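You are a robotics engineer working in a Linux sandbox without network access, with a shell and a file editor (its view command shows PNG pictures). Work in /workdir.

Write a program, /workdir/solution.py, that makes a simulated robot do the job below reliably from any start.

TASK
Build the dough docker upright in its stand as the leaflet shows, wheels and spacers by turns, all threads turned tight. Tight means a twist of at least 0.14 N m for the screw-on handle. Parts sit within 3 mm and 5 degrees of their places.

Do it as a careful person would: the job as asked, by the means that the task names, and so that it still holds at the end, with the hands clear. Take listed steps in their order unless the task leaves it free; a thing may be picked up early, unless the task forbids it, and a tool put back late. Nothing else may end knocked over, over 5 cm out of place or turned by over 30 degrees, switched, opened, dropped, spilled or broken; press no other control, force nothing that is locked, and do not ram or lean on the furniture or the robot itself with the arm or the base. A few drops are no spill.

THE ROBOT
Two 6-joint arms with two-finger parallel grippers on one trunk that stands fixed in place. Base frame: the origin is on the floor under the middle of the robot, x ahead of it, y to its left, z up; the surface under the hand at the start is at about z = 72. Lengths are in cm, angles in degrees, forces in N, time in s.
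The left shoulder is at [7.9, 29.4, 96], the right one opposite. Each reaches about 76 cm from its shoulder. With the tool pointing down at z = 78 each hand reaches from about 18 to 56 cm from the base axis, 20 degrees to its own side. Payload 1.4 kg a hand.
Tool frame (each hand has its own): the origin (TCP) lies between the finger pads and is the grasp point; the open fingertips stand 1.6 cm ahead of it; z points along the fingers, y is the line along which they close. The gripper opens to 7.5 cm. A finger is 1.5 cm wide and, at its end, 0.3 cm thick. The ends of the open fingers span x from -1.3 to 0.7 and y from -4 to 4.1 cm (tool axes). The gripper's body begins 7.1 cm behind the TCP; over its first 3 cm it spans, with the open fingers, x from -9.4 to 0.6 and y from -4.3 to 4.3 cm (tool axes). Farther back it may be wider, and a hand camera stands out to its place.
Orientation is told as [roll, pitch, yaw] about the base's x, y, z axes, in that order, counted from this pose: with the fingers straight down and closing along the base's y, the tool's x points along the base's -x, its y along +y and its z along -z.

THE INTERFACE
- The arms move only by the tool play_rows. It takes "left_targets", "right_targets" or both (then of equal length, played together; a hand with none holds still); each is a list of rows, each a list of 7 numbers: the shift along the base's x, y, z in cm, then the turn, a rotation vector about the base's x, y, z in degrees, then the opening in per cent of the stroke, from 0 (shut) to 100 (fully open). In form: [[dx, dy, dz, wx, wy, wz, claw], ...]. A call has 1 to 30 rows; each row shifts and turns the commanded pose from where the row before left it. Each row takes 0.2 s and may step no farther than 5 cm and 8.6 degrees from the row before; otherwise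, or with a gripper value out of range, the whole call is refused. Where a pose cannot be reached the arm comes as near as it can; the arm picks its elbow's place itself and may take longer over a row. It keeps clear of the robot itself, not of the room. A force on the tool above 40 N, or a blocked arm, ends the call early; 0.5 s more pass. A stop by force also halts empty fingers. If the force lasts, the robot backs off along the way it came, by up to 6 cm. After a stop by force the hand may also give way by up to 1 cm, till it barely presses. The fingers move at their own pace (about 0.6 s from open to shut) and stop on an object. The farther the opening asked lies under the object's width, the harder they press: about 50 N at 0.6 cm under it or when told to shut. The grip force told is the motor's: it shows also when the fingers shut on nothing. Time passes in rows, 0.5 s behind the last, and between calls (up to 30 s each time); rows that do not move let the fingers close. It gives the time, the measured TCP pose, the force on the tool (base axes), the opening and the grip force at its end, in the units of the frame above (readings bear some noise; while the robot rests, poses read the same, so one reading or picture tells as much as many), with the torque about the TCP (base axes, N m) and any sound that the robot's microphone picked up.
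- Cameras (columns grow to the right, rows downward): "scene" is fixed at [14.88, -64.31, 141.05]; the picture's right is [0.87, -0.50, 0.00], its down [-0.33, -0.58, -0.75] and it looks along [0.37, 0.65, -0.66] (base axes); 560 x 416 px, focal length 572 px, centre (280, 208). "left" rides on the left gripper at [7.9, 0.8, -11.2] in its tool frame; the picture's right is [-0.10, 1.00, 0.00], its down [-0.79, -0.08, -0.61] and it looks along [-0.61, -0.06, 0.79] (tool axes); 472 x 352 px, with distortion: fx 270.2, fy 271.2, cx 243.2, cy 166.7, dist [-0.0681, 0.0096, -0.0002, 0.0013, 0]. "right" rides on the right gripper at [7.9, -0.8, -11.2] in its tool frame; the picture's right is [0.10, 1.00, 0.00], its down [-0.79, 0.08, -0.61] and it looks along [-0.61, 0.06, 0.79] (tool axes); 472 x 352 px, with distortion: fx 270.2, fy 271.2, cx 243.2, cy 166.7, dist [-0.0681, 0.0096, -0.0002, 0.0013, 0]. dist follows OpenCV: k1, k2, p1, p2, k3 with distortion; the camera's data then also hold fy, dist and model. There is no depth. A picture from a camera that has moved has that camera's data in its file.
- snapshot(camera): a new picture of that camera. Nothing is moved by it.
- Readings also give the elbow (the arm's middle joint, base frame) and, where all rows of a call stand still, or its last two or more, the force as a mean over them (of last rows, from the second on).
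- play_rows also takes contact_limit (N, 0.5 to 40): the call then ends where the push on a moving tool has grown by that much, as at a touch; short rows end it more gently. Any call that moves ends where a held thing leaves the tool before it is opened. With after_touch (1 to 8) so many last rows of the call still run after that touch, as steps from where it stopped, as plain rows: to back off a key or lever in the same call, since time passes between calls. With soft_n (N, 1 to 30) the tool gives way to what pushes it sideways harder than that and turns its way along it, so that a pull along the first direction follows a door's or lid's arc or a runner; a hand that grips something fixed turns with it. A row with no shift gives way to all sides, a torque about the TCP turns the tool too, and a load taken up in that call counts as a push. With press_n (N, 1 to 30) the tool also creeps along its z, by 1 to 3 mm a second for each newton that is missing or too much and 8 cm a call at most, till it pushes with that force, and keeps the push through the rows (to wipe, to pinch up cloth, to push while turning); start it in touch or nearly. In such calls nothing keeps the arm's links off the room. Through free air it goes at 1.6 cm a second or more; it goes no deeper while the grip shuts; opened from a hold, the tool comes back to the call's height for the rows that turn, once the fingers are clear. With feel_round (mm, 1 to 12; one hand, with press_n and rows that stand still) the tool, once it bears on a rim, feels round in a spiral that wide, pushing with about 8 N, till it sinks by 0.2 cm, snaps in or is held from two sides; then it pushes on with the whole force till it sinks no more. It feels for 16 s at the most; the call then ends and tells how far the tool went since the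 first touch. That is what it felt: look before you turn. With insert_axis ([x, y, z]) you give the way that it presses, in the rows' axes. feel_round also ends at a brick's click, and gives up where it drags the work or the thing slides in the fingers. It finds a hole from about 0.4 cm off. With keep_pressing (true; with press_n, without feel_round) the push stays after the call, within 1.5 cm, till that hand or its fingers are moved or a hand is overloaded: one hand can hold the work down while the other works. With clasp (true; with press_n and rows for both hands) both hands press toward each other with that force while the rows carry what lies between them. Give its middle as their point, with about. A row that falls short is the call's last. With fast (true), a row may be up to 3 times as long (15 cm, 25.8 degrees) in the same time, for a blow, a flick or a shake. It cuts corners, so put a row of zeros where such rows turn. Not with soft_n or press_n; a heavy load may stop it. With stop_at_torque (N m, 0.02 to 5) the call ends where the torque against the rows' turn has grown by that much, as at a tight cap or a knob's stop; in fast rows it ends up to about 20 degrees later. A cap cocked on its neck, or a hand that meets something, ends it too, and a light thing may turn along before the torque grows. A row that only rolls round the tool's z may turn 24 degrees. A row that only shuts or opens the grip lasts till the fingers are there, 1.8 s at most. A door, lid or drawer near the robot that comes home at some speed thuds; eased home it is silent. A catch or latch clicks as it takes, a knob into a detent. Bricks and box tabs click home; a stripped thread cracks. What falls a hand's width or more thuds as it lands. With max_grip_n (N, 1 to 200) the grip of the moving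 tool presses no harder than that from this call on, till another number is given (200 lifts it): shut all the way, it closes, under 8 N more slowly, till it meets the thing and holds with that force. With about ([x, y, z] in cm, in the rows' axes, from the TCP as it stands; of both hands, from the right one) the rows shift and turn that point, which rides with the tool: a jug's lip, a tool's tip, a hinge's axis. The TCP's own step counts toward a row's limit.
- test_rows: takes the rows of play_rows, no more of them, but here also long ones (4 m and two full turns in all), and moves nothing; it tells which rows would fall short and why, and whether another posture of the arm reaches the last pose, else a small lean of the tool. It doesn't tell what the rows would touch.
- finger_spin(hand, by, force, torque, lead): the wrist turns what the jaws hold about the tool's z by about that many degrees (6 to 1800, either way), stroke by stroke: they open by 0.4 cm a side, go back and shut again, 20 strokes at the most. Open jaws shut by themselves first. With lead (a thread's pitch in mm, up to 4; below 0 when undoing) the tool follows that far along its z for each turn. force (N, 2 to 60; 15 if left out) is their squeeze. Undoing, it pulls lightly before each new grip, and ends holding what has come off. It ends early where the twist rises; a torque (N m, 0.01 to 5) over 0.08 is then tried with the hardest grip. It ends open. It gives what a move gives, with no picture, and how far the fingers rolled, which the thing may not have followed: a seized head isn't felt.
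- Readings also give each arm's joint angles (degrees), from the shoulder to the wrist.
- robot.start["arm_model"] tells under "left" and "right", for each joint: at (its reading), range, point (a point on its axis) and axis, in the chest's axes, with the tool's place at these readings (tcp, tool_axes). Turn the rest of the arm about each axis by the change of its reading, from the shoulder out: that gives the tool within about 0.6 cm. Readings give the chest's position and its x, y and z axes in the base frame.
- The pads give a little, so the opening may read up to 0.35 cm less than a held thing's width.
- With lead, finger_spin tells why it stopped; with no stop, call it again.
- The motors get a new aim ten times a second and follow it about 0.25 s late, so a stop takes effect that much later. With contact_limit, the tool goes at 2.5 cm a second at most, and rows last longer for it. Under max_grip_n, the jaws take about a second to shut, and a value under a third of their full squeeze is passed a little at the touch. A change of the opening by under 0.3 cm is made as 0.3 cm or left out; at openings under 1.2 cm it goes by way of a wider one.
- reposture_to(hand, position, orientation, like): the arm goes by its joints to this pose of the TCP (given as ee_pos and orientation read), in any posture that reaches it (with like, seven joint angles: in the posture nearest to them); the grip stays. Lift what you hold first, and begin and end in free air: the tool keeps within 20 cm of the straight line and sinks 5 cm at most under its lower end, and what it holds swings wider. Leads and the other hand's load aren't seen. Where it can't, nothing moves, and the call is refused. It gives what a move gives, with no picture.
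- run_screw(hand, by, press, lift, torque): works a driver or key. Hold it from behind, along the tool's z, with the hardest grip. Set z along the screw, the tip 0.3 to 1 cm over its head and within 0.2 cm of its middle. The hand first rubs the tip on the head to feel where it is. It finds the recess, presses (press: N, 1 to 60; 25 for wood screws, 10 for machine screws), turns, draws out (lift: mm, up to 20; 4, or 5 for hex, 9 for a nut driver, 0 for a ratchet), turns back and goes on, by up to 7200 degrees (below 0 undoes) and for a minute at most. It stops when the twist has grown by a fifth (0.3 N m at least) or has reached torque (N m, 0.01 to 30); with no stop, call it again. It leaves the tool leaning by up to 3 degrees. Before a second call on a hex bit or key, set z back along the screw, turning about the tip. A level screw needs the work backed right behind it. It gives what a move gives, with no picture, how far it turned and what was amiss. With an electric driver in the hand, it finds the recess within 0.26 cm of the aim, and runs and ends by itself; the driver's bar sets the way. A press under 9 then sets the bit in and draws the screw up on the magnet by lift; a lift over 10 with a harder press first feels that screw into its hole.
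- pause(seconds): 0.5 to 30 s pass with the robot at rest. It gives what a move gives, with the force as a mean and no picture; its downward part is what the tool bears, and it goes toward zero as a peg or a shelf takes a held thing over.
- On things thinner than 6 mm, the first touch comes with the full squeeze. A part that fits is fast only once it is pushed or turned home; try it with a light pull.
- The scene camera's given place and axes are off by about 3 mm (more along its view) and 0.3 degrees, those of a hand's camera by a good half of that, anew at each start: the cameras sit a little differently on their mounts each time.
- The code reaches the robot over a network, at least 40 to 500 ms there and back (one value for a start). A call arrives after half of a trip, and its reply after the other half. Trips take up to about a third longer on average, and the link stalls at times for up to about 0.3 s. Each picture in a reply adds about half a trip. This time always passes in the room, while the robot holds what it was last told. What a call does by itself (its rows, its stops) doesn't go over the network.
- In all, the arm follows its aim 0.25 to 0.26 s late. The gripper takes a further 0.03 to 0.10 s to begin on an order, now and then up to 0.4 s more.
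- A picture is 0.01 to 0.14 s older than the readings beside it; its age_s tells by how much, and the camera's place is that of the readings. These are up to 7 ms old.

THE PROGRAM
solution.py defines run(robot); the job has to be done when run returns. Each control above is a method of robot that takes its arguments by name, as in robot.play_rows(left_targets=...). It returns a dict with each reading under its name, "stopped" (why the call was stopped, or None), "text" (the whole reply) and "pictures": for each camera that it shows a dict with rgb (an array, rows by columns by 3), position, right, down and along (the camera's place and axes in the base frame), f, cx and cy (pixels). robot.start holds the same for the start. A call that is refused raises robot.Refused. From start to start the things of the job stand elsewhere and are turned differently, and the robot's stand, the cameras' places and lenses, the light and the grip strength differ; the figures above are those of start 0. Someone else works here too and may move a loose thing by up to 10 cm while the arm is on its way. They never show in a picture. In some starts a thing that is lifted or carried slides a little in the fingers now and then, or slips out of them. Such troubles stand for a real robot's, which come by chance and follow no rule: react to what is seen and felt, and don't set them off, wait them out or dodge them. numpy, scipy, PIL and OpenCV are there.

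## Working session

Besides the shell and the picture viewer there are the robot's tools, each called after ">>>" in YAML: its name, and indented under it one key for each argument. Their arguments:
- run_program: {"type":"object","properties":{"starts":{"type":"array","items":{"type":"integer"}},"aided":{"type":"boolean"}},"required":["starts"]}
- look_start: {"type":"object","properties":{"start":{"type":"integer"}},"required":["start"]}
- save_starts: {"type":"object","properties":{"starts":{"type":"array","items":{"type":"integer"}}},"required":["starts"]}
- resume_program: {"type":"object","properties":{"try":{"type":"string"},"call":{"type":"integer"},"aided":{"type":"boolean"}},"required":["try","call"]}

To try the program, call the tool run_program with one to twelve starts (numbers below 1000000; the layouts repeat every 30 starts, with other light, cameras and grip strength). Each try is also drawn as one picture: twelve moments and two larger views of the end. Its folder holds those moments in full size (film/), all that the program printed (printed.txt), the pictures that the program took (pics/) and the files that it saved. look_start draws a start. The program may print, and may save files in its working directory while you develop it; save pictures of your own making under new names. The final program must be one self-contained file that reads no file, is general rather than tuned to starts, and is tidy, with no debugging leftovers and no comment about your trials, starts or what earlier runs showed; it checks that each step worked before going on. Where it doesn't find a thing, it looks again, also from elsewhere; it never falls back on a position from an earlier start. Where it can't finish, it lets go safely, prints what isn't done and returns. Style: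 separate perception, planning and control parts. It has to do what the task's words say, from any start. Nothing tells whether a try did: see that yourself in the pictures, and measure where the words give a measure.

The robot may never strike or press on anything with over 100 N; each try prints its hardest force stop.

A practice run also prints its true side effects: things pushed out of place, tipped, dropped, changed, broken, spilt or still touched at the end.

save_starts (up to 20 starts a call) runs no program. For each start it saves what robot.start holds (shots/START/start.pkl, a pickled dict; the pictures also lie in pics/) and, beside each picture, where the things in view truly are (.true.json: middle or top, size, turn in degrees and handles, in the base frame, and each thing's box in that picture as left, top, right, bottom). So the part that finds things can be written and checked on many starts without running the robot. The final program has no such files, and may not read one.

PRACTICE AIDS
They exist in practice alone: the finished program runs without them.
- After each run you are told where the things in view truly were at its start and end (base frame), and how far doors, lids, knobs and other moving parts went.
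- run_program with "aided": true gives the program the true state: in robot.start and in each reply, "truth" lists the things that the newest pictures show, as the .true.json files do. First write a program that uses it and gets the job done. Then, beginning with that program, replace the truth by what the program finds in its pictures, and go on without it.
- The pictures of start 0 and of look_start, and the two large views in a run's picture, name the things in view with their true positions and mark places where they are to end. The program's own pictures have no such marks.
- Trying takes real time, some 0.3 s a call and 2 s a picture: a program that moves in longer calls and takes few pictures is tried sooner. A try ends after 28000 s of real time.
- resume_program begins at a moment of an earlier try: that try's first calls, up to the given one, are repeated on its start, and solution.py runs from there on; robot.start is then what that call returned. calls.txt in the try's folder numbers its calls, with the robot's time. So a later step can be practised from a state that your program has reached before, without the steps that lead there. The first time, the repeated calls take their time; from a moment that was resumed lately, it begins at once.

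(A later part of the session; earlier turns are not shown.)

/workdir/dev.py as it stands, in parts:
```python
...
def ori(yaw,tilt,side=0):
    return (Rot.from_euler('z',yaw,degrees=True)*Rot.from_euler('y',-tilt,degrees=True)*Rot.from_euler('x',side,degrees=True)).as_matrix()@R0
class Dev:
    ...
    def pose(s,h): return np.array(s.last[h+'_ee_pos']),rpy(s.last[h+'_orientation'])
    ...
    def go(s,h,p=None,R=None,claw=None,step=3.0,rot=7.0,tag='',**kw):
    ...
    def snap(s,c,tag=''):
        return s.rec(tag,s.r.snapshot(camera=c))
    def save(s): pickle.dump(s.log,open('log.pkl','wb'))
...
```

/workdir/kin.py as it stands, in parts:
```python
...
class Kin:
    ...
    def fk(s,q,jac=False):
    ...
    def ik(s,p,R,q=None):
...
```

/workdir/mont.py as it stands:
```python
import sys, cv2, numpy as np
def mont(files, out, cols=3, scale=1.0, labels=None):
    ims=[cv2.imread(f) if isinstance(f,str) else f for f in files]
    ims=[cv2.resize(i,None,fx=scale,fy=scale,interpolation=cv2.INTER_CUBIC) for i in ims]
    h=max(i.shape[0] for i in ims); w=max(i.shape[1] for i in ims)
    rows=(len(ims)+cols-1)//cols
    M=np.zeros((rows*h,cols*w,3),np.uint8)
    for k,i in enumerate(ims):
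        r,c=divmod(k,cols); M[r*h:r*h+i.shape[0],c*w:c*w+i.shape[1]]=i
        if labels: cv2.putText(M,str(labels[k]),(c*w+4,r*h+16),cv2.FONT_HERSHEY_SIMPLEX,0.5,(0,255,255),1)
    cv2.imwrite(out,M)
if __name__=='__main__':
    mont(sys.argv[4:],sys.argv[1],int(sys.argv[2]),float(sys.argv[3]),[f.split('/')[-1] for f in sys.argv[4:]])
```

>>> run_program:
  starts: [3]

```text
start 3: the program ran to its end; ended at 88 s after 84 calls; force stops 0; side effects: none; picture: runs/006_start3/film.png
truly, at the start (base frame, cm): docker stand middle [37.9, -0.2, 74.6], turned 177.0 degrees; docker spindle middle [34.7, -33.6, 83.9], turned -89.0 degrees; spiked wheel middle [28.9, 14.2, 73.5], turned 105.0 degrees; red spacer middle [40.7, -36.7, 73.5], turned 33.0 degrees; spiked wheel middle [27.3, 29.8, 73.9], turned -152.0 degrees; red spacer middle [28.7, -20.8, 73.5], turned -165.0 degrees; spiked wheel middle [48.4, 33.4, 73.9], turned -92.0 degrees; spiked wheel middle [40.5, 31.3, 73.9], turned -147.0 degrees; red spacer middle [43.7, -29.1, 73.5], turned 74.0 degrees; spiked wheel middle [37.7, 18.4, 73.9], turned 37.0 degrees; screw-on handle middle [45.0, -16.7, 74.2], turned -65.0 degrees; docker parts board middle [32.6, -26.7, 73.7], turned -89.0 degrees; spiked wheel board middle [35.5, 29.0, 72.5], turned -90.0 degrees; docker leaflet middle [64.6, -20.7, 85.3], turned -92.0 degrees
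truly, at the end (base frame, cm): docker stand middle [37.9, -0.2, 74.6], turned 177.0 degrees; docker spindle middle [34.7, -33.6, 83.9], turned -89.0 degrees; spiked wheel middle [28.9, 14.2, 73.5], turned 105.0 degrees; red spacer middle [40.7, -36.7, 73.5], turned 33.0 degrees; spiked wheel middle [27.3, 29.8, 73.9], turned -152.0 degrees; red spacer middle [28.7, -20.8, 73.5], turned -165.0 degrees; spiked wheel middle [48.4, 33.4, 73.9], turned -92.0 degrees; red spacer middle [21.1, -27.4, 73.5], turned 56.0 degrees; spiked wheel middle [40.5, 31.3, 73.9], turned -147.0 degrees; red spacer middle [43.7, -29.1, 73.5], turned 74.0 degrees; spiked wheel middle [37.7, 18.4, 73.9], turned 37.0 degrees; screw-on handle middle [45.0, -16.7, 74.2], turned -65.0 degrees; spiked wheel board middle [35.5, 29.0, 72.5], turned -90.0 degrees; docker parts board middle [32.6, -26.7, 73.7], turned -89.0 degrees; docker leaflet middle [64.6, -20.7, 85.3], turned -92.0 degrees; red towel middle [39.9, 55.2, 74.2], its own corners [[35.6, 44.7, 74.6], [48.8, 48.7, 72.3], [40.9, 51.4, 78.0], [30.0, 66.0, 72.3]], 19% lying open
 27.7, 0.0, 80.1, 58.9, 89.0, -1.1] 
 left t 5.3 p [33.07 11.01 89.82] ep [ 0.07  0.01 -0.18] eR [0.9 0.4 0.6] F [1.6, -1.3, 0.2] T [0.02, 0.01, 0.05] w 7.5 0.1 q [34.6, 7.9, 0.0, 114.7, 38.9, 85.5, -14.1] 
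 left t 7.8 p [32.94 10.92 96.08] ep [-0.06 -0.08  0.08] eR [ 1.  -0.1 -0.3] F [2.2, -2.4, 0.6] T [0.06, 0.02, 0.01] w 7.5 0.1 q [32.3, -15.7, 0.0, 130.9, 21.2, 81.4, -10.0] 
 right t 9.8 p [39.04 -6.41 93.17] ep [-0.96 -6.41  3.17] eR [-10.4  13.2  -8.2] F [1.9, 1.5, 0.0] T [-0.03, 0.02, 0.0] w 2.4 0.1 q [35.2, 27.6, 0.0, 80.3, 58.9, 88.9, -1.2] 
 left t 11.1 p [32.87 11.04 95.88] ep [-0.13  0.04 -0.12] eR [ 0.7  0.3 -0.1] F [1.4, -1.2, 0.1] T [0.01, 0.02, -0.02] w 2.42 0.0 q [31.9, -15.8, 0.0, 131.5, 20.8, 81.1, -9.7] 
 left t 12.1 p [32.87 11.04 95.88] ep [-0.13  0.04 -0.12] eR [ 0.7  0.3 -0.1] F [1.8, -1.2, 0.5] T [0.03, 0.03, -0.02] w 2.42 0.0 q [31.9, -15.8, 0.0, 131.5, 20.8, 81.1, -9.7] 
 left t 15.1 p [42.78 11.89 90.04] ep [-0.22 -0.11  0.04] eR [-0.  -0.3  0.1] F [-3.4, 0.0, -1.7] T [-0.05, -0.03, 0.03] w 2.42 0.1 q [20.4, 25.0, 0.0, 92.6, 50.8, 62.2, -66.8] 
 right t 16.8 p [39.02 -6.41 93.18] ep [-0.98 -6.41  3.18] eR [-10.4  13.2  -8.2] F [2.1, 1.8, 0.5] T [-0.02, 0.03, -0.07] w 0.0 40.3 q [35.2, 27.6, 0.0, 80.4, 58.9, 88.9, -1.2] 
 left t 17.9 p [42.81 11.92 90.04] ep [-0.19 -0.08  0.04] eR [-0.  -0.3  0.2] F [-1.8, 0.1, 0.2] T [0.03, -0.01, 0.01] w 0.0 39.8 q [20.3, 25.0, 0.0, 92.6, 50.8, 62.2, -66.7] 
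 left t 18.8 p [42.82 11.92 90.04] ep [-0.18 -0.08  0.04] eR [-0.  -0.3  0.2] F [-2.8, 1.0, 0.2] T [0.04, 0.01, 0.05] w 0.0 39.3 q [20.3, 25.0, 0.0, 92.6, 50.8, 62.2, -66.7] 
 right t 20.8 p [39.02 -6.4  93.18] ep [-0.98 -6.4   3.18] eR [-10.3  13.1  -8.1] F [2.6, 2.0, 1.4] T [0.0, 0.04, -0.01] w 7.5 0.0 q [35.2, 27.5, 0.0, 80.4, 58.8, 88.9, -1.2] 
 left t 22.1 p [42.84 11.93 90.05] ep [-0.16 -0.07  0.05] eR [-0.  -0.3  0.2] F [-3.1, 0.7, -0.1] T [0.04, 0.03, 0.01] w 7.5 0.0 q [20.3, 25.0, 0.0, 92.6, 50.8, 62.1, -66.7] 
 left t 23.0 p [42.85 11.93 90.05] ep [-0.15 -0.07  0.05] eR [-0.  -0.3  0.2] F [-2.3, -0.2, -0.9] T [0.02, 0.0, 0.0] w 7.5 0.0 q [20.3, 25.0, 0.0, 92.6, 50.8, 62.1, -66.7] 
 left t 27.1 p [32.89 19.69 94.37] ep [-0.11 -0.31 -0.63] eR [-0.2  0.8 -0.7] F [1.8, -0.3, -0.2] T [-0.1, -0.04, -0.05] w 7.5 0.2 q [18.1, 13.7, 0.0, 97.5, 69.4, 89.5, 17.4] 
 right t 28.4 p [38.91 -6.3  99.76] ep [-1.09 -6.3   2.76] eR [-10.   13.7  -7.8] F [-1.1, 0.6, -2.0] T [0.02, -0.04, -0.02] w 7.5 0.1 q [35.1, 23.1, 0.0, 72.3, 66.6, 88.1, -1.3]
```

```bash
cd /workdir; python3 -c "
from mont import *
import pickle
np.set_printoptions(precision=2,suppress=True,linewidth=200)
L=pickle.load(open('runs/006_start3/log.pkl','rb'))
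print([l for l in L[2][1]['text'].split('\n') if 'row' in l])
P={(tag,c):p['rgb'][:,:,::-1].copy() for tag,r in L[1:] for c,p in r['pictures'].items()}
ks=[('g1','left'),('g2','left'),('g2','right'),('g4','left'),('g4','right'),('g5','left')]
mont([P[k] for k in ks],'v/a.png',3,1.3,ks)
rec=pickle.load(open('runs/006_start3/rec.pkl','rb'))
q0=rec[0][0];r0=rec[0][1]
for c,r,j,F,T in rec[:26:]+rec[26:40]: print(np.degrees(c-q0),np.degrees(r-r0),np.degrees(c-q0-r+r0))
"
```

```text
['right hand out of reach, approached as far as the arm can: row 3 (row 3: the arm would meet the other arm; short by 1.7 cm and 4.0 degrees)']
[0. 0. 0. 0. 0. 0.] [0. 0. 0. 0. 0. 0.] [0. 0. 0. 0. 0. 0.]
[0.25 0.25 0.25 0.25 0.25 0.25] [ 0.1   0.02 -0.02  0.01  0.1   0.  ] [0.15 0.23 0.27 0.24 0.15 0.25]
[0.5 0.5 0.5 0.5 0.5 0.5] [ 0.21 -0.07  0.15  0.42  0.15  0.11] [0.29 0.57 0.35 0.08 0.35 0.39]
[0.75 0.75 0.75 0.75 0.75 0.75] [ 0.53 -0.03  0.94  0.38  0.09  0.21] [ 0.22  0.78 -0.19  0.37  0.66  0.54]
[1. 1. 1. 1. 1. 1.] [0.76 0.06 1.11 0.51 0.52 0.62] [ 0.24  0.94 -0.11  0.49  0.48  0.38]
[1.25 1.25 1.25 1.25 1.25 1.25] [ 0.85 -0.06  1.95  0.39  0.43  0.61] [ 0.4   1.31 -0.7   0.86  0.82  0.64]
[1.5 1.5 1.5 1.5 1.5 1.5] [ 1.27 -0.05  2.99  0.42  0.88  1.11] [ 0.23  1.55 -1.49  1.08  0.62  0.39]
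[1.25 1.25 1.25 1.25 1.25 1.25] [0.99 0.05 2.68 0.54 0.75 1.03] [ 0.26  1.2  -1.43  0.71  0.5   0.22]
[1. 1. 1. 1. 1. 1.] [0.96 0.   1.96 0.5  0.74 1.  ] [ 0.04  1.   -0.96  0.5   0.26 -0.  ]
[0.75 0.75 0.75 0.75 0.75 0.75] [ 0.93 -0.12  1.55  0.44  0.7   0.88] [-0.18  0.87 -0.8   0.31  0.05 -0.13]
[0.5 0.5 0.5 0.5 0.5 0.5] [ 0.8  -0.06  0.93  0.51  0.4   0.56] [-0.3   0.56 -0.43 -0.01  0.1  -0.06]
[0.25 0.25 0.25 0.25 0.25 0.25] [ 0.7  -0.01  0.45  0.64  0.4   0.57] [-0.45  0.26 -0.2  -0.39 -0.15 -0.32]
[0. 0. 0. 0. 0. 0.] [ 0.25 -0.09 -0.85  0.63 -0.09  0.05] [-0.25  0.09  0.85 -0.63  0.09 -0.05]
[-0.25 -0.25 -0.25 -0.25 -0.25 -0.25] [ 0.24 -0.19 -0.93  0.63 -0.06 -0.15] [-0.49 -0.06  0.68 -0.88 -0.19 -0.1 ]
[-0.5 -0.5 -0.5 -0.5 -0.5 -0.5] [-0.03 -0.28 -1.88  0.57 -0.41 -0.21] [-0.47 -0.22  1.38 -1.07 -0.09 -0.29]
[-0.75 -0.75 -0.75 -0.75 -0.75 -0.75] [-0.25 -0.3  -3.1   0.73 -0.39 -0.58] [-0.5  -0.45  2.35 -1.48 -0.36 -0.17]
[-1. -1. -1. -1. -1. -1.] [-0.68 -0.3  -4.26  0.82 -0.95 -0.88] [-0.32 -0.7   3.26 -1.82 -0.05 -0.12]
[-1.25 -1.25 -1.25 -1.25 -1.25 -1.25] [-0.78 -0.26 -4.3   0.82 -0.9  -1.26] [-0.47 -0.99  3.05 -2.07 -0.35  0.01]
[-1.5 -1.5 -1.5 -1.5 -1.5 -1.5] [-1.2  -0.36 -4.57  0.73 -1.48 -1.63] [-0.3  -1.14  3.07 -2.23 -0.02  0.13]
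[-1.25 -1.25 -1.25 -1.25 -1.25 -1.25] [-1.01 -0.38 -4.58  0.76 -1.35 -1.55] [-0.24 -0.87  3.33 -2.01  0.1   0.3 ]
[-1. -1. -1. -1. -1. -1.] [-0.86 -0.37 -4.09  0.66 -1.31 -1.51] [-0.14 -0.63  3.09 -1.66  0.31  0.51]
[-0.75 -0.75 -0.75 -0.75 -0.75 -0.75] [-0.82 -0.23 -3.25  0.75 -1.3  -1.12] [ 0.07 -0.52  2.5  -1.5   0.55  0.37]
[-0.5 -0.5 -0.5 -0.5 -0.5 -0.5] [-0.52 -0.32 -2.6   0.48 -0.99 -1.13] [ 0.02 -0.18  2.1  -0.98  0.49  0.63]
[-0.25 -0.25 -0.25 -0.25 -0.25 -0.25] [-0.45 -0.21 -1.86  0.62 -0.95 -0.89] [ 0.2  -0.04  1.61 -0.87  0.7   0.64]
[0. 0. 0. 0. 0. 0.] [-0.18 -0.19 -1.18  0.6  -0.71 -0.55] [ 0.18  0.19  1.18 -0.6   0.71  0.55]
[ 0.41 -0.69 -1.38 -1.45  0.94  1.24] [ 0.26 -0.37 -3.04  0.18 -0.36  0.83] [ 0.15 -0.32  1.66 -1.64  1.3   0.41]
[ 0.32  0.69  0.13  1.31  0.95 -1.49] [ 0.38 -0.2  -0.71  1.    0.61 -0.59] [-0.06  0.89  0.84  0.3   0.34 -0.9 ]
[ 1.07 -1.4   0.69 -0.97  1.09  0.12] [ 0.77 -0.78 -0.69  0.47  0.6  -0.21] [ 0.3  -0.61  1.38 -1.44  0.49  0.33]
[-0.6  -0.23 -1.42 -1.13  0.51  0.44] [-0.44 -0.8  -2.98  0.27  0.24 -0.19] [-0.16  0.57  1.56 -1.4   0.28  0.64]
[ 0.35 -0.35  1.49  1.44  0.56  0.45] [ 0.04 -0.76  0.97  0.99  0.31 -0.06] [0.3  0.41 0.53 0.45 0.25 0.51]
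[ 0.57 -0.33 -1.09  0.66  0.08 -0.57] [ 0.37 -0.73 -1.88  1.01  0.25 -0.3 ] [ 0.2   0.39  0.79 -0.34 -0.18 -0.27]
[-0.04  1.17  1.3  -0.43  0.21 -0.53] [ 0.16 -0.58  1.48 -0.4   0.25 -0.52] [-0.2   1.75 -0.18 -0.03 -0.03 -0.02]
[ 0.28 -0.49 -0.33  1.17 -0.82  0.37] [ 0.3  -0.73 -0.75  1.41 -0.56 -0.48] [-0.01  0.24  0.43 -0.24 -0.26  0.85]
[-1.25  1.    0.86 -0.78  1.13 -1.32] [-0.96 -0.41 -0.2   0.    0.71 -1.09] [-0.29  1.41  1.06 -0.79  0.42 -0.23]
[-0.49 -1.05 -0.15  0.89 -0.81 -1.34] [-0.59 -0.45 -1.06  0.95 -0.09 -1.41] [ 0.1  -0.6   0.91 -0.06 -0.72  0.06]
[-0.29 -0.9  -1.23  0.24 -0.6   0.52] [-0.44 -0.41 -3.3   1.33 -0.77 -0.3 ] [ 0.15 -0.5   2.07 -1.09  0.17  0.82]
[-0.9   1.33 -0.4  -1.18  0.39  1.28] [-0.76 -0.23 -1.09 -0.48 -0.49  0.42] [-0.14  1.56  0.69 -0.71  0.88  0.86]
[-0.18  1.36 -0.   -0.22  0.36  1.49] [-0.45 -0.08 -0.57 -0.18 -0.54  0.81] [ 0.27  1.44  0.57 -0.05  0.9   0.68]
[ 1.35 -0.12  0.77 -0.01  0.09  0.86] [ 1.   -0.17  0.34 -0.09 -0.55  0.76] [0.34 0.05 0.43 0.08 0.64 0.09]
[-0.26  0.7   0.63  1.3  -1.16  0.69] [ 0.14 -0.12  0.42  0.6  -0.88  0.32] [-0.4   0.82  0.22  0.69 -0.28  0.37]
```

View /workdir/v/a.png

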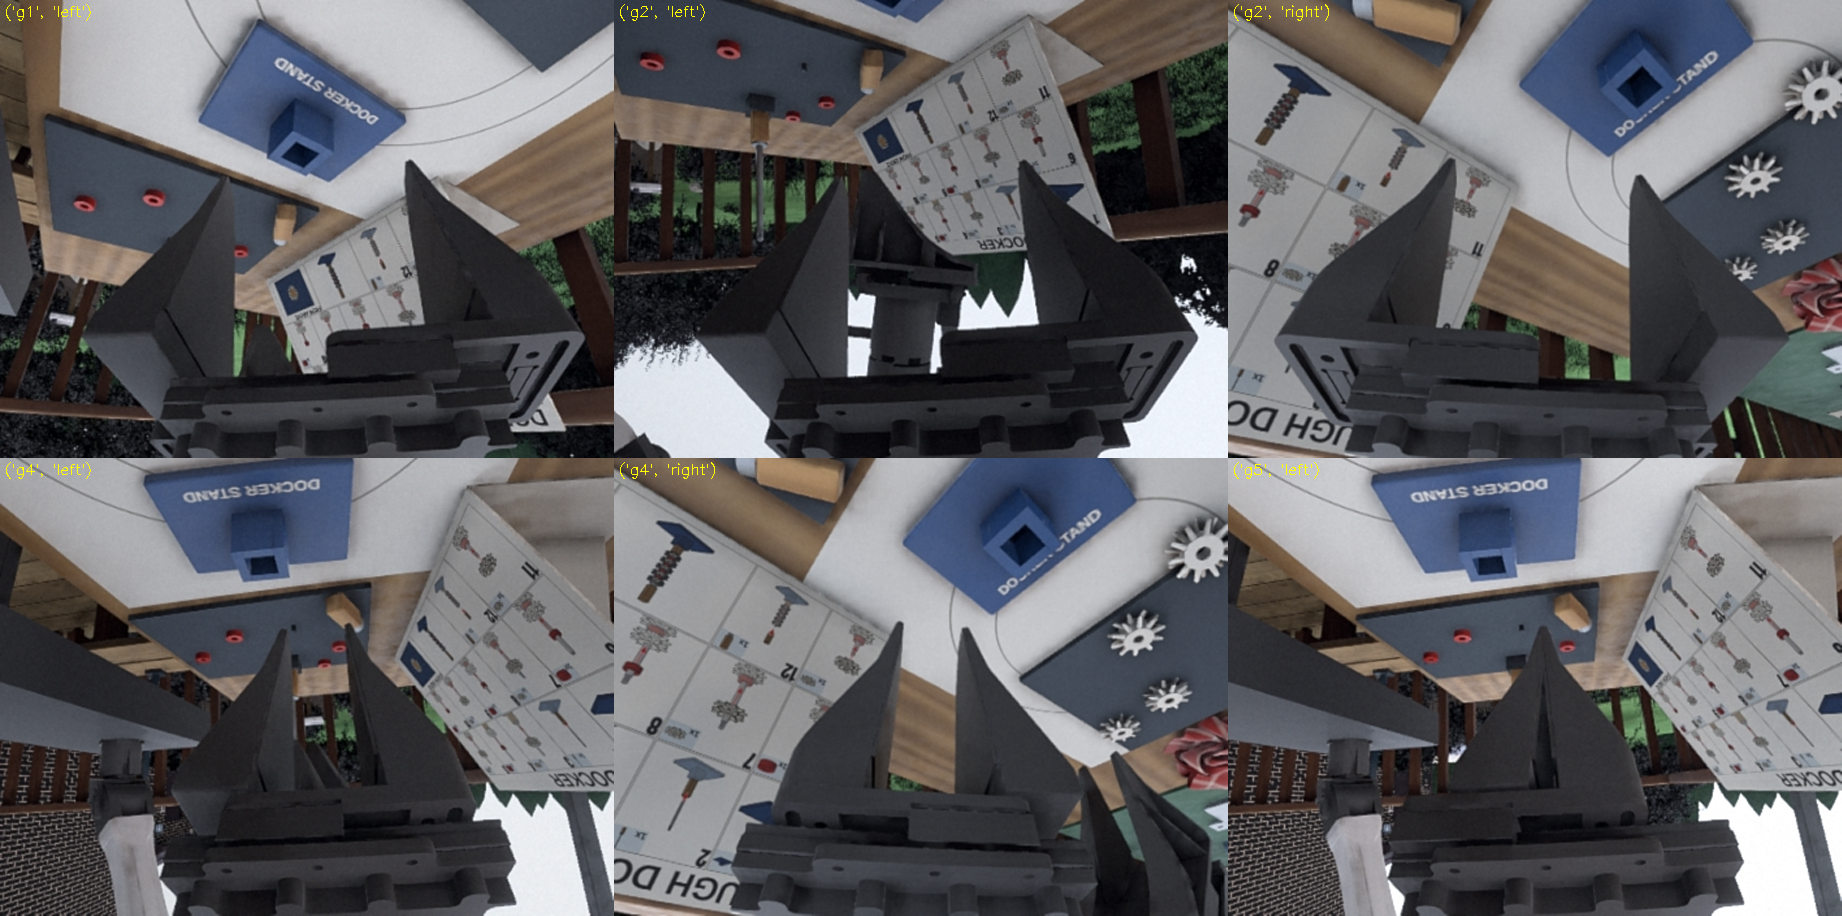

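```bash
cd /workdir; cat > solution.py <<'E'
import sys; sys.path.insert(0,'/workdir')
from dev import *
from kin import Kin
def run(robot):
    D=Dev(robot); h='right'; K=Kin(robot.start['arm_model'][h])
    D.go('left',[33,22,94],ori(-40,10))
    D.go('right',[38,-12,97],ori(30,0))
    D.go('right',[40,0,82],ori(0,0))
    D.go('left',[40,16,92],ori(-90,35)); D.snap('left','g1'); D.snap('right','g1')
    D.go('left',[40,13,88],ori(-90,35)); D.snap('left','g2')
    D.go('left',[40,20,92],ori(-90,35));D.go('right',[38,0,82],ori(80,0)); D.snap('left','g3'); D.snap('right','g3')
    D.go('right',[38,0,86],ori(60,40)); D.snap('left','g4')
    D.go('left',[33,25,95],ori(0,0))
    D.go('right',[40,0,97],ori(45,35))
    q0,_=K.ik(*D.cmd[h]); rec=[]; rng=np.random.default_rng(0)
    import io,contextlib
    def to(q,n=1):
        p,R=K.fk(q)
        with contextlib.redirect_stdout(io.StringIO()): D.go(h,p,R,step=1,rot=3)
        rec.append((q,K.ik(*D.pose(h),q)[0],D.last[h+'_joint angles'],D.last[h+'_contact_force'],D.last[h+'_wrist_torque']))
    for a in [*np.arange(0,1.6,.25),*np.arange(1.25,-1.6,-.25),*np.arange(-1.25,.1,.25)]: to(q0+np.radians(a))
    for i in range(30): to(q0+np.radians(rng.uniform(-1.5,1.5,6)))
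    pickle.dump(rec,open('rec.pkl','wb'))
    D.save()
E
cat > last.sh <<'E'
ls -d /workdir/runs/* | tail -1
E
```

```text
(no output)
```

>>> run_program:
  starts: [3]
  aided: true

```text
start 3: the program ran to its end; ended at 82 s after 71 calls; force stops 0; side effects: none; picture: runs/007_start3/film.png
truly, at the start (base frame, cm): docker stand middle [37.9, -0.2, 74.6], turned 177.0 degrees; docker spindle middle [34.7, -33.6, 83.9], turned -89.0 degrees; spiked wheel middle [28.9, 14.2, 73.5], turned 105.0 degrees; red spacer middle [40.7, -36.7, 73.5], turned 33.0 degrees; spiked wheel middle [27.3, 29.8, 73.9], turned -152.0 degrees; red spacer middle [28.7, -20.8, 73.5], turned -165.0 degrees; spiked wheel middle [48.4, 33.4, 73.9], turned -92.0 degrees; spiked wheel middle [40.5, 31.3, 73.9], turned -147.0 degrees; red spacer middle [43.7, -29.1, 73.5], turned 74.0 degrees; spiked wheel middle [37.7, 18.4, 73.9], turned 37.0 degrees; screw-on handle middle [45.0, -16.7, 74.2], turned -65.0 degrees; docker parts board middle [32.6, -26.7, 73.7], turned -89.0 degrees; spiked wheel board middle [35.5, 29.0, 72.5], turned -90.0 degrees; docker leaflet middle [64.6, -20.7, 85.3], turned -92.0 degrees
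truly, at the end (base frame, cm): docker stand middle [37.9, -0.2, 74.6], turned 177.0 degrees; docker spindle middle [34.7, -33.6, 83.9], turned -89.0 degrees; spiked wheel middle [28.9, 14.2, 73.5], turned 105.0 degrees; red spacer middle [40.7, -36.7, 73.5], turned 33.0 degrees; spiked wheel middle [27.3, 29.8, 73.9], turned -152.0 degrees; red spacer middle [28.7, -20.8, 73.5], turned -165.0 degrees; spiked wheel middle [48.4, 33.4, 73.9], turned -92.0 degrees; spiked wheel middle [40.5, 31.3, 73.9], turned -147.0 degrees; red spacer middle [43.7, -29.1, 73.5], turned 74.0 degrees; spiked wheel middle [37.7, 18.4, 73.9], turned 37.0 degrees; screw-on handle middle [45.0, -16.7, 74.2], turned -65.0 degrees; spiked wheel board middle [35.5, 29.0, 72.5], turned -90.0 degrees; docker leaflet middle [64.6, -20.7, 85.3], turned -92.0 degrees; docker parts board middle [32.6, -26.7, 73.7], turned -89.0 degrees; red towel middle [39.9, 55.2, 74.2], its own corners [[35.6, 44.7, 74.6], [48.8, 48.7, 72.3], [40.9, 51.4, 78.0], [30.0, 66.0, 72.3]], 19% lying open
 left t 1.8 p [32.9  21.88 94.03] ep [-0.1  -0.12  0.03] eR [0.8 0.3 0.3] F [4.3, -2.3, 1.2] T [0.07, 0.1, 0.04] w 7.5 0.1 q [18.3, 3.4, 0.0, 109.2, 58.6, 87.0, -21.3] 
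 right t 3.6 p [ 38.23 -12.17  97.15] ep [ 0.23 -0.17  0.15] eR [ 0.8 -0.4 -0.7] F [-6.4, -3.8, -2.2] T [0.07, -0.06, -0.06] w 7.5 0.0 q [28.8, 31.7, 0.0, 65.7, 81.9, 89.5, -0.5] 
 right t 5.7 p [39.98 -0.18 82.43] ep [-0.02 -0.18  0.43] eR [0.2 0.1 0.4] F [-5.8, -6.0, 0.1] T [-0.05, 0.03, 0.05] w 7.5 0.2 q [37.8, 55.5, 0.0, 58.4, 66.0, 89.8, 37.4] 
 left t 8.0 p [39.81 15.95 92.15] ep [-0.19 -0.05  0.15] eR [ 0.4 -0.4  0.4] F [-2.8, -0.4, 0.4] T [0.02, 0.03, 0.04] w 7.5 0.2 q [13.7, 14.9, 0.0, 102.3, 52.8, 56.7, -73.1] 
 left t 9.7 p [40.14 13.06 88.8 ] ep [0.14 0.06 0.8 ] eR [-0.5 -0.7 -0.1] F [1.5, 0.5, 2.1] T [0.01, 0.08, -0.04] w 7.5 0.1 q [17.7, 18.5, 0.0, 105.9, 42.6, 56.7, -68.7] 
 left t 11.4 p [39.62 19.98 91.37] ep [-0.38 -0.02 -0.63] eR [0.8 0.7 0.3] F [-0.5, -1.2, -1.2] T [0.06, -0.03, -0.01] w 7.5 0.0 q [7.3, 15.7, 0.0, 102.9, 57.1, 56.0, -80.9] 
 right t 14.4 p [37.94 -0.27 81.38] ep [-0.06 -0.27 -0.62] eR [-0.7  0.8 -0.6] F [5.1, 5.5, -0.3] T [0.0, 0.03, -0.06] w 7.5 0.2 q [46.1, 53.7, 0.0, 64.5, 62.9, 89.9, -33.3] 
 right t 17.2 p [ 3.797e+01 -8.000e-02  8.546e+01] ep [-0.03 -0.08 -0.54] eR [-1.   0.   0.4] F [3.8, 2.3, -0.2] T [-0.08, 0.03, 0.06] w 7.5 0.0 q [40.0, 20.7, 0.0, 115.9, 5.9, 77.7, -16.4] 
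 left t 21.1 p [32.96 24.82 94.93] ep [-0.04 -0.18 -0.07] eR [-0.6 -0.5 -0.6] F [0.5, -0.9, 0.3] T [0.06, -0.02, 0.0] w 7.5 0.1 q [9.2, 9.8, 0.0, 100.8, 68.8, 89.5, 8.6] 
 right t 22.7 p [4.003e+01 2.000e-02 9.685e+01] ep [ 0.03  0.02 -0.15] eR [ 0.3 -0.2  0.5] F [1.7, 0.9, 0.4] T [-0.02, -0.05, 0.03] w 7.5 0.1 q [40.7, 17.5, 0.0, 91.3, 35.9, 87.1, -3.9]
```

```bash
cd /workdir; python3 -c "
from mont import *
import pickle
np.set_printoptions(precision=2,suppress=True,linewidth=200)
L=pickle.load(open('runs/007_start3/log.pkl','rb'))
P={(tag,c):p['rgb'][:,:,::-1].copy() for tag,r in L[1:] for c,p in r['pictures'].items()}
ks=[('g1','left'),('g2','left'),('g3','left'),('g4','left')]
mont([(255*(P[k][:260,90:390]/255.)**.6).astype(np.uint8) for k in ks],'v/a.png',4,1.6,ks)
rec=pickle.load(open('runs/007_start3/rec.pkl','rb'))
q0=rec[0][0];r0=rec[0][1]
for c,r,j,F,T in rec[:42]: print(np.degrees(c-q0),np.degrees(c-r),np.degrees(c)-np.array(j)[[0,1,3,4,5,6]])
"
```

```text
[0. 0. 0. 0. 0. 0.] [ 0.12  0.17 -0.75  0.95  0.48  0.49] [ 0.08  0.22 -0.75  1.01  0.44  0.53]
[0.25 0.25 0.25 0.25 0.25 0.25] [ 0.31  0.37 -0.48  0.73  0.71  0.63] [ 0.33  0.47 -0.5   0.76  0.69  0.68]
[0.5 0.5 0.5 0.5 0.5 0.5] [ 0.21  0.61 -0.26  0.75  0.48  0.52] [ 0.18  0.62 -0.25  0.81  0.54  0.53]
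[0.75 0.75 0.75 0.75 0.75 0.75] [-0.09  0.84 -0.1   0.54  0.09  0.34] [-0.07  0.87 -0.1   0.56  0.09  0.38]
[1. 1. 1. 1. 1. 1.] [0.13 0.73 0.06 0.54 0.47 0.26] [0.18 0.72 0.15 0.51 0.44 0.33]
[1.25 1.25 1.25 1.25 1.25 1.25] [0.   0.68 0.26 0.35 0.18 0.21] [0.03 0.67 0.4  0.26 0.29 0.28]
[1.5 1.5 1.5 1.5 1.5 1.5] [0.28 0.66 0.19 0.39 0.55 0.25] [0.28 0.62 0.25 0.41 0.64 0.33]
[1.25 1.25 1.25 1.25 1.25 1.25] [ 0.09  0.37 -0.13  0.04  0.27  0.14] [ 0.13  0.37 -0.2   0.06  0.29  0.18]
[1. 1. 1. 1. 1. 1.] [ 0.06  0.14 -0.31 -0.19  0.14 -0.1 ] [-0.02  0.22 -0.45 -0.09  0.04 -0.17]
[0.75 0.75 0.75 0.75 0.75 0.75] [-0.2  -0.04 -0.65 -0.32 -0.21 -0.36] [-0.17 -0.03 -0.6  -0.34 -0.21 -0.42]
[0.5 0.5 0.5 0.5 0.5 0.5] [-0.33 -0.23 -0.39 -0.44 -0.41 -0.27] [-0.42 -0.28 -0.35 -0.49 -0.46 -0.27]
[0.25 0.25 0.25 0.25 0.25 0.25] [-0.19 -0.55 -0.54 -0.34 -0.38 -0.28] [-0.17 -0.53 -0.5  -0.34 -0.41 -0.22]
[0. 0. 0. 0. 0. 0.] [-0.33 -0.75 -0.56 -0.37 -0.59 -0.37] [-0.32 -0.78 -0.55 -0.39 -0.56 -0.37]
[-0.25 -0.25 -0.25 -0.25 -0.25 -0.25] [-0.12 -0.7  -0.55 -0.1  -0.28 -0.36] [-0.07 -0.73 -0.6  -0.04 -0.21 -0.32]
[-0.5 -0.5 -0.5 -0.5 -0.5 -0.5] [-0.28 -0.95 -0.56 -0.38 -0.56 -0.39] [-0.22 -0.98 -0.65 -0.29 -0.56 -0.37]
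[-0.75 -0.75 -0.75 -0.75 -0.75 -0.75] [-0.23 -0.89 -0.57 -0.52 -0.29 -0.42] [-0.27 -0.83 -0.6  -0.44 -0.31 -0.42]
[-1. -1. -1. -1. -1. -1.] [-0.37 -0.96 -0.41 -0.56 -0.55 -0.38] [-0.42 -0.98 -0.25 -0.59 -0.56 -0.37]
[-1.25 -1.25 -1.25 -1.25 -1.25 -1.25] [-0.48 -1.07 -0.37 -0.63 -0.85 -0.39] [-0.47 -1.03 -0.4  -0.64 -0.81 -0.32]
[-1.5 -1.5 -1.5 -1.5 -1.5 -1.5] [-0.37 -0.98 -0.52 -0.44 -0.65 -0.31] [-0.32 -0.98 -0.55 -0.49 -0.56 -0.27]
[-1.25 -1.25 -1.25 -1.25 -1.25 -1.25] [-0.13 -0.79 -0.2  -0.11 -0.41 -0.08] [-0.17 -0.73 -0.3  -0.04 -0.51 -0.12]
[-1. -1. -1. -1. -1. -1.] [-0.16 -0.43 -0.09  0.28 -0.2   0.1 ] [-0.12 -0.48  0.05  0.21 -0.16  0.13]
[-0.75 -0.75 -0.75 -0.75 -0.75 -0.75] [ 0.1  -0.25  0.25  0.1   0.13  0.38] [ 0.03 -0.23  0.2   0.16  0.09  0.38]
[-0.5 -0.5 -0.5 -0.5 -0.5 -0.5] [ 0.19 -0.09  0.45  0.11  0.11  0.21] [0.18 0.02 0.35 0.21 0.14 0.23]
[-0.25 -0.25 -0.25 -0.25 -0.25 -0.25] [0.33 0.29 0.2  0.41 0.49 0.55] [0.33 0.27 0.3  0.46 0.49 0.48]
[0. 0. 0. 0. 0. 0.] [0.4  0.46 0.4  0.51 0.7  0.51] [0.38 0.42 0.35 0.51 0.64 0.53]
[ 0.41 -0.69 -1.38 -1.45  0.94  1.24] [ 0.36 -0.18 -0.37 -0.35  0.81  0.37] [ 0.39 -0.17 -0.33 -0.45  0.78  0.36]
[ 0.32  0.69  0.13  1.31  0.95 -1.49] [ 0.1   0.29  1.14  0.33  0.45 -0.42] [ 0.1   0.41  1.08  0.41  0.48 -0.37]
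[ 1.07 -1.4   0.69 -0.97  1.09  0.12] [ 0.19 -1.14  0.44 -0.52  0.04  0.29] [ 0.25 -1.18  0.54 -0.57  0.13  0.35]
[-0.6  -0.23 -1.42 -1.13  0.51  0.44] [-0.41 -0.01 -0.33 -0.28 -0.35  0.5 ] [-0.42 -0.01 -0.36 -0.22 -0.35  0.47]
[ 0.35 -0.35  1.49  1.44  0.56  0.45] [ 0.21 -0.13  0.73  0.42 -0.12  0.23] [ 0.23 -0.13  0.74  0.45 -0.11  0.28]
[ 0.57 -0.33 -1.09  0.66  0.08 -0.57] [ 0.24 -0.07 -0.97 -0.1  -0.35 -0.41] [ 0.25 -0.12 -0.84 -0.13 -0.39 -0.44]
[-0.04  1.17  1.3  -0.43  0.21 -0.53] [-0.22  0.66  0.2  -0.18 -0.3  -0.38] [-0.26  0.69  0.15 -0.12 -0.35 -0.41]
[ 0.28 -0.49 -0.33  1.17 -0.82  0.37] [-0.01 -0.99 -0.14  0.27 -0.54  0.34] [-0.04 -0.97 -0.07  0.28 -0.58  0.3 ]
[-1.25  1.    0.86 -0.78  1.13 -1.32] [-0.35  0.43  0.19 -0.17  0.27 -0.31] [-0.37  0.42  0.31 -0.18  0.27 -0.3 ]
[-0.49 -1.05 -0.15  0.89 -0.81 -1.34] [ 0.16 -0.83 -0.65  0.55 -0.47 -0.04] [ 0.19 -0.83 -0.6   0.59 -0.37 -0.02]
[-0.29 -0.9  -1.23  0.24 -0.6   0.52] [ 0.34 -0.53 -0.47  0.08 -0.19  0.42] [ 0.4  -0.59 -0.48  0.05 -0.17  0.44]
[-0.9   1.33 -0.4  -1.18  0.39  1.28] [-0.02  0.98 -0.26  0.13  0.41  0.49] [-0.02  0.94 -0.15  0.02  0.42  0.51]
[-0.18  1.36 -0.   -0.22  0.36  1.49] [0.35 0.75 0.07 0.62 0.46 0.6 ] [ 0.3   0.78 -0.05  0.68  0.4   0.61]
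[ 1.35 -0.12  0.77 -0.01  0.09  0.86] [ 0.25 -0.66  0.14  0.37  0.01 -0.19] [ 0.23 -0.6   0.12  0.4   0.02 -0.12]
[-0.26  0.7   0.63  1.3  -1.16  0.69] [-0.19  0.19 -0.13  0.54 -0.39 -0.19] [-0.17  0.12 -0.12  0.5  -0.32 -0.19]
[ 1.28  1.4  -1.46  1.09  1.44  1.37] [ 0.41  0.43 -0.08 -0.08  0.68  0.35] [ 0.36  0.42 -0.1  -0.1   0.58  0.3 ]
[-1.05  1.42  1.17  0.97 -0.06 -0.8 ] [-0.33  0.36  0.38  0.02 -0.35 -0.25] [-0.37  0.34  0.42 -0.03 -0.32 -0.28]
```

View /workdir/v/a.png

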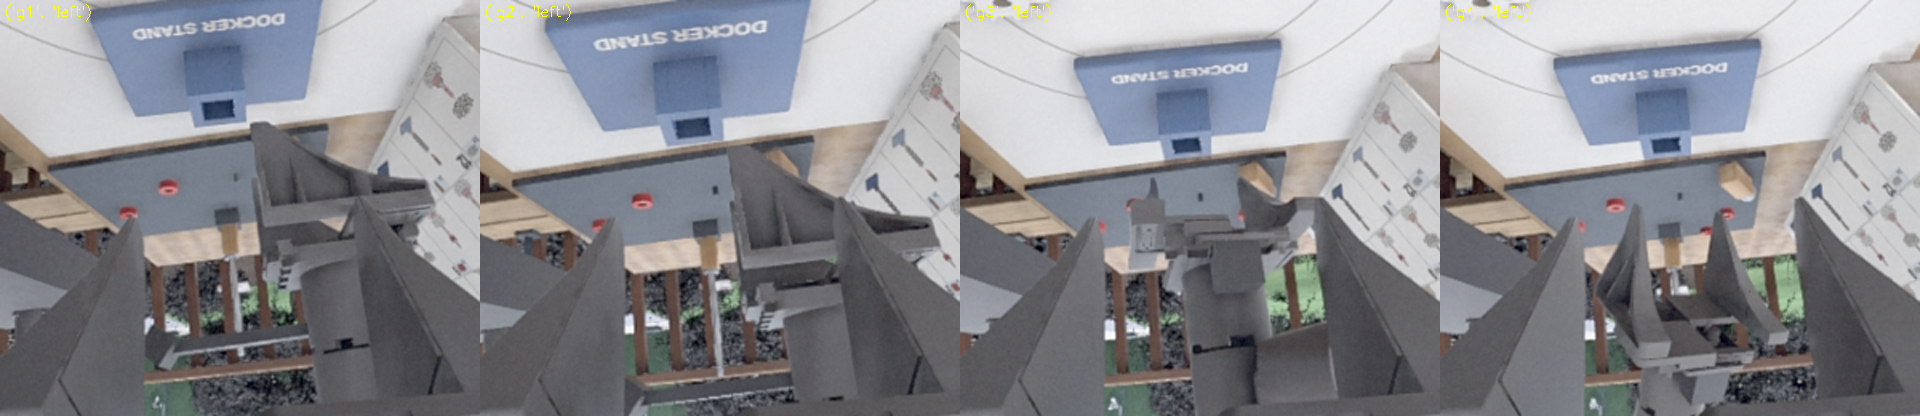

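```bash
cd /workdir; cat > solution.py <<'E'
import sys; sys.path.insert(0,'/workdir')
from dev import *
def run(robot):
    D=Dev(robot); h='right'
    def tr():
        r=robot.snapshot(camera='scene'); print('   ',[(t['centre'],t['yaw'],t['tilt']) for t in r['truth'] if t['name']=='docker stand'])
    D.go('left',[33,25,94],ori(0,0))
    D.go(h,[38,-12,90],ori(30,0),claw=0)
    D.go(h,[38,-4.5,82],ori(45,20))
    D.go(h,[38,-4.5,77.5])
    for i in range(6):
        D.go(h,D.cmd[h][0]+[0,0.8,0],tag='push'); 
        if i%2: tr()
    D.go(h,[38,-6,77.5]); D.go(h,[38,-6,82]); tr()
    D.go(h,[38,-17,80],ori(20,0)); D.go(h,[38,-17,77])
    r=D.go(h,[38,-17,72],contact_limit=4,tag='touch'); print(r['text'][-500:])
    D.go(h); D.go(h,D.cmd[h][0]+[0,0,2],tag='up2'); D.go(h,D.cmd[h][0]+[0,0,-2],tag='down2')
    for i in range(4): D.go(h,D.cmd[h][0]+[0,0,-.5],tag='press')
    D.go(h,D.cmd[h][0]+[0,0,8],tag='up8')
E
```

```text
(no output)
```

>>> run_program:
  starts: [3]
  aided: true

```text
start 3: the program ran to its end; ended at 28 s after 27 calls; force stops 0; side effects: none; picture: runs/008_start3/film.png
truly, at the start (base frame, cm): docker stand middle [37.9, -0.2, 74.6], turned 177.0 degrees; docker spindle middle [34.7, -33.6, 83.9], turned -89.0 degrees; spiked wheel middle [28.9, 14.2, 73.5], turned 105.0 degrees; red spacer middle [40.7, -36.7, 73.5], turned 33.0 degrees; spiked wheel middle [27.3, 29.8, 73.9], turned -152.0 degrees; red spacer middle [28.7, -20.8, 73.5], turned -165.0 degrees; spiked wheel middle [48.4, 33.4, 73.9], turned -92.0 degrees; spiked wheel middle [40.5, 31.3, 73.9], turned -147.0 degrees; red spacer middle [43.7, -29.1, 73.5], turned 74.0 degrees; spiked wheel middle [37.7, 18.4, 73.9], turned 37.0 degrees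; screw-on handle middle [45.0, -16.7, 74.2], turned -65.0 degrees; docker parts board middle [32.6, -26.7, 73.7], turned -89.0 degrees; spiked wheel board middle [35.5, 29.0, 72.5], turned -90.0 degrees; docker leaflet middle [64.6, -20.7, 85.3], turned -92.0 degrees
truly, at the end (base frame, cm): docker stand middle [37.9, -0.2, 74.6], turned 177.0 degrees; docker spindle middle [34.7, -33.6, 83.9], turned -89.0 degrees; spiked wheel middle [28.9, 14.2, 73.5], turned 105.0 degrees; red spacer middle [40.7, -36.7, 73.5], turned 33.0 degrees; spiked wheel middle [27.3, 29.8, 73.9], turned -152.0 degrees; red spacer middle [28.7, -20.8, 73.5], turned -165.0 degrees; spiked wheel middle [48.4, 33.4, 73.9], turned -92.0 degrees; spiked wheel middle [40.5, 31.3, 73.9], turned -147.0 degrees; red spacer middle [43.7, -29.1, 73.5], turned 74.0 degrees; spiked wheel middle [37.7, 18.4, 73.9], turned 37.0 degrees; screw-on handle middle [45.0, -16.7, 74.2], turned -65.0 degrees; docker parts board middle [32.6, -26.7, 73.7], turned -89.0 degrees; spiked wheel board middle [35.5, 29.0, 72.5], turned -90.0 degrees; docker leaflet middle [64.6, -20.7, 85.3], turned -92.0 degrees; red towel middle [39.9, 55.2, 74.2], its own corners [[35.6, 44.7, 74.6], [48.8, 48.7, 72.3], [40.9, 51.4, 78.0], [30.0, 66.0, 72.3]], 19% lying open
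38.2 q [22.3, 35.7, 0.0, 99.5, 44.1, 89.5, 1.6] 
 right t 18.2 p [ 38.26 -16.39  77.58] ep [0.26 0.61 0.58] eR [ 0.7 -0.4  0.6] F [0.5, 0.7, 1.8] T [0.03, 0.08, 0.0] w 0.0 37.6 q [22.4, 39.3, 0.0, 100.4, 39.7, 89.6, 1.8] 
touch right t 20.6 p [ 38.21 -16.37  74.55] ep [0.21 0.63 2.55] eR [ 0.6 -0.1  0.6] F [2.3, 0.9, 0.8] T [-0.02, -0.01, -0.03] w 0.0 37.8 q [22.4, 43.6, 0.0, 101.2, 35.0, 89.5, 1.8] stopped in row 2 (right hand): the force on the tool changed by as much as was asked; the commanded pose now lies on the row's line, as far along as the tool got
_wrist_torque: [-0.02, -0.01, -0.03]
right_width: 0.0
right_grasp_force: 37.8
right_joint angles: [22.4, 43.6, 0.0, 101.2, 35.0, 89.5, 1.8]
right_elbow: [24.7, -22.31, 115.1]
right joints allow a turn about the tool's z of: [120.0, -120.0]
chest position: [0.01, 0.0, 96.01]
chest axes: [[1.0, 0.0, 0.0], [0.0, 1.0, 0.0], [0.0, 0.0, 1.0]]
stopped in row 2 (right hand): the force on the tool changed by as much as was asked; the commanded pose now lies on the row's line, as far along as the tool got
 right t 21.5 p [ 38.17 -16.38  74.55] ep [0.17 0.62 2.55] eR [ 0.4 -0.   0.5] F [1.7, -0.1, 1.9] T [0.0, -0.02, 0.03] w 0.0 37.3 q [22.5, 43.6, 0.0, 101.2, 35.1, 89.6, 2.0] 
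up2 right t 22.4 p [ 37.93 -16.55  75.82] ep [-0.07  0.45  1.82] eR [0.3 0.4 0.4] F [2.6, 0.3, -1.6] T [0.03, 0.0, 0.01] w 0.0 37.6 q [22.4, 41.7, 0.0, 101.1, 37.5, 89.6, 2.0] 
down2 right t 23.3 p [ 38.3  -16.45  75.13] ep [0.3  0.55 3.13] eR [ 0.7 -0.8  0.3] F [-2.3, -0.5, 1.8] T [0.01, 0.06, 0.05] w 0.0 37.9 q [22.3, 42.3, 0.0, 101.8, 35.0, 89.6, 2.0] 
press right t 24.3 p [ 38.12 -16.59  74.49] ep [0.12 0.41 2.99] eR [ 0.5 -0.2  0.3] F [-2.2, 0.2, 2.2] T [0.03, 0.07, 0.01] w 0.0 37.6 q [22.2, 43.2, 0.0, 101.9, 34.4, 89.6, 2.0] 
press right t 25.2 p [ 38.13 -16.56  74.45] ep [0.13 0.44 3.45] eR [ 0.5 -0.3  0.3] F [-0.5, 0.6, 5.1] T [0.0, 0.02, 0.01] w 0.0 38.2 q [22.3, 43.3, 0.0, 101.9, 34.3, 89.6, 2.0] 
press right t 26.1 p [ 38.12 -16.54  74.38] ep [0.12 0.46 3.88] eR [ 0.5 -0.3  0.3] F [-2.2, 0.4, 7.6] T [-0.02, 0.01, 0.03] w 0.0 38.2 q [22.3, 43.4, 0.0, 101.9, 34.2, 89.6, 2.0] 
press right t 27.0 p [ 38.13 -16.57  74.34] ep [0.13 0.43 4.34] eR [ 0.5 -0.3  0.3] F [-3.3, -1.1, 9.4] T [0.0, -0.06, 0.01] w 0.0 38.5 q [22.3, 43.4, 0.0, 101.9, 34.1, 89.6, 2.0] 
up8 right t 28.3 p [ 37.39 -16.94  79.82] ep [-0.61  0.06  1.82] eR [0.1 1.  0.3] F [1.2, 0.7, -2.9] T [0.05, -0.03, -0.05] w 0.0 37.6 q [22.2, 36.0, 0.0, 100.4, 44.6, 89.6, 1.9]
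```

```bash
cd /workdir; cut -c1-150 $(sh last.sh)/printed.txt | head -16
```

```text
 left t 1.8 p [33.09 24.92 93.97] ep [ 0.09 -0.08 -0.03] eR [0.7 0.3 0.4] F [3.6, -1.3, 0.3] T [0.05, 0.0, 0.03] w 7.5 0.1 q [9.5, 11.3, 0.0, 101.4, 6
 right t 3.6 p [ 38.02 -12.2   90.23] ep [ 0.02 -0.2   0.23] eR [ 0.7  0.  -0.7] F [-6.2, -3.7, -0.8] T [0.02, 0.0, -0.05] w 0.0 38.2 q [28.8, 32.1, 0
 right t 5.2 p [38.07 -4.79 81.61] ep [ 0.07 -0.29 -0.39] eR [-0.8  0.4 -1. ] F [2.4, 2.9, -0.6] T [-0.08, -0.01, -0.07] w 0.0 37.3 q [38.1, 30.5, 0.0
 right t 6.3 p [38.2  -4.48 78.1 ] ep [0.2  0.02 0.6 ] eR [ 0.1 -0.8 -0.8] F [-1.3, -0.1, 1.5] T [-0.09, 0.02, -0.02] w 0.0 37.7 q [38.3, 34.5, 0.0, 1
push right t 7.3 p [37.87 -4.08 77.67] ep [-0.13 -0.38  0.17] eR [-0.2 -0.3 -0.1] F [-2.6, -1.7, 0.7] T [-0.05, -0.03, 0.03] w 0.0 37.9 q [39.1, 35.4,
push right t 8.2 p [38.19 -2.93 77.96] ep [ 0.19 -0.03  0.46] eR [ 0.4 -0.8  0.1] F [-0.3, -1.0, -0.3] T [0.0, -0.01, 0.06] w 0.0 38.2 q [40.0, 36.2, 
    [([37.9, -0.2, 74.6], 177.0, 0)]
push right t 9.4 p [38.13 -2.3  77.85] ep [ 0.13 -0.2   0.35] eR [ 0.1 -0.5 -0. ] F [-2.6, -3.3, 1.0] T [0.09, -0.04, 0.05] w 0.0 37.8 q [40.7, 37.3, 
push right t 10.3 p [38.1  -2.21 77.84] ep [ 0.1  -0.91  0.34] eR [-1.2 -0.2 -0.3] F [-2.1, -4.7, 2.8] T [0.09, -0.08, 0.03] w 0.0 38.0 q [41.2, 38.0,
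    [([37.9, -0.2, 74.6], 177.0, 0)]
push right t 11.5 p [38.06 -2.12 77.87] ep [ 0.06 -1.62  0.37] eR [-2.7  0.  -0.8] F [-1.7, -5.7, 3.2] T [0.11, -0.02, 0.01] w 0.0 37.7 q [41.7, 38.8,
push right t 12.5 p [38.05 -2.05 77.86] ep [ 0.05 -2.35  0.36] eR [-4.   0.3 -1.2] F [-2.7, -7.7, 4.3] T [0.1, -0.02, 0.05] w 0.0 38.2 q [42.2, 39.6, 
    [([37.9, -0.2, 74.6], 177.0, 0)]
 right t 14.2 p [37.74 -5.93 76.91] ep [-0.26  0.07 -0.59] eR [-1.   0.6 -0.5] F [2.2, 3.1, -1.1] T [-0.05, -0.02, -0.1] w 0.0 38.5 q [37.1, 35.1, 0.0
 right t 15.3 p [37.48 -6.25 81.21] ep [-0.52 -0.25 -0.79] eR [-1.   0.6 -0.4] F [-0.4, 0.7, -1.8] T [0.0, -0.04, -0.02] w 0.0 37.9 q [36.9, 28.7, 0.0
    [([37.9, -0.2, 74.6], 177.0, 0)]
```

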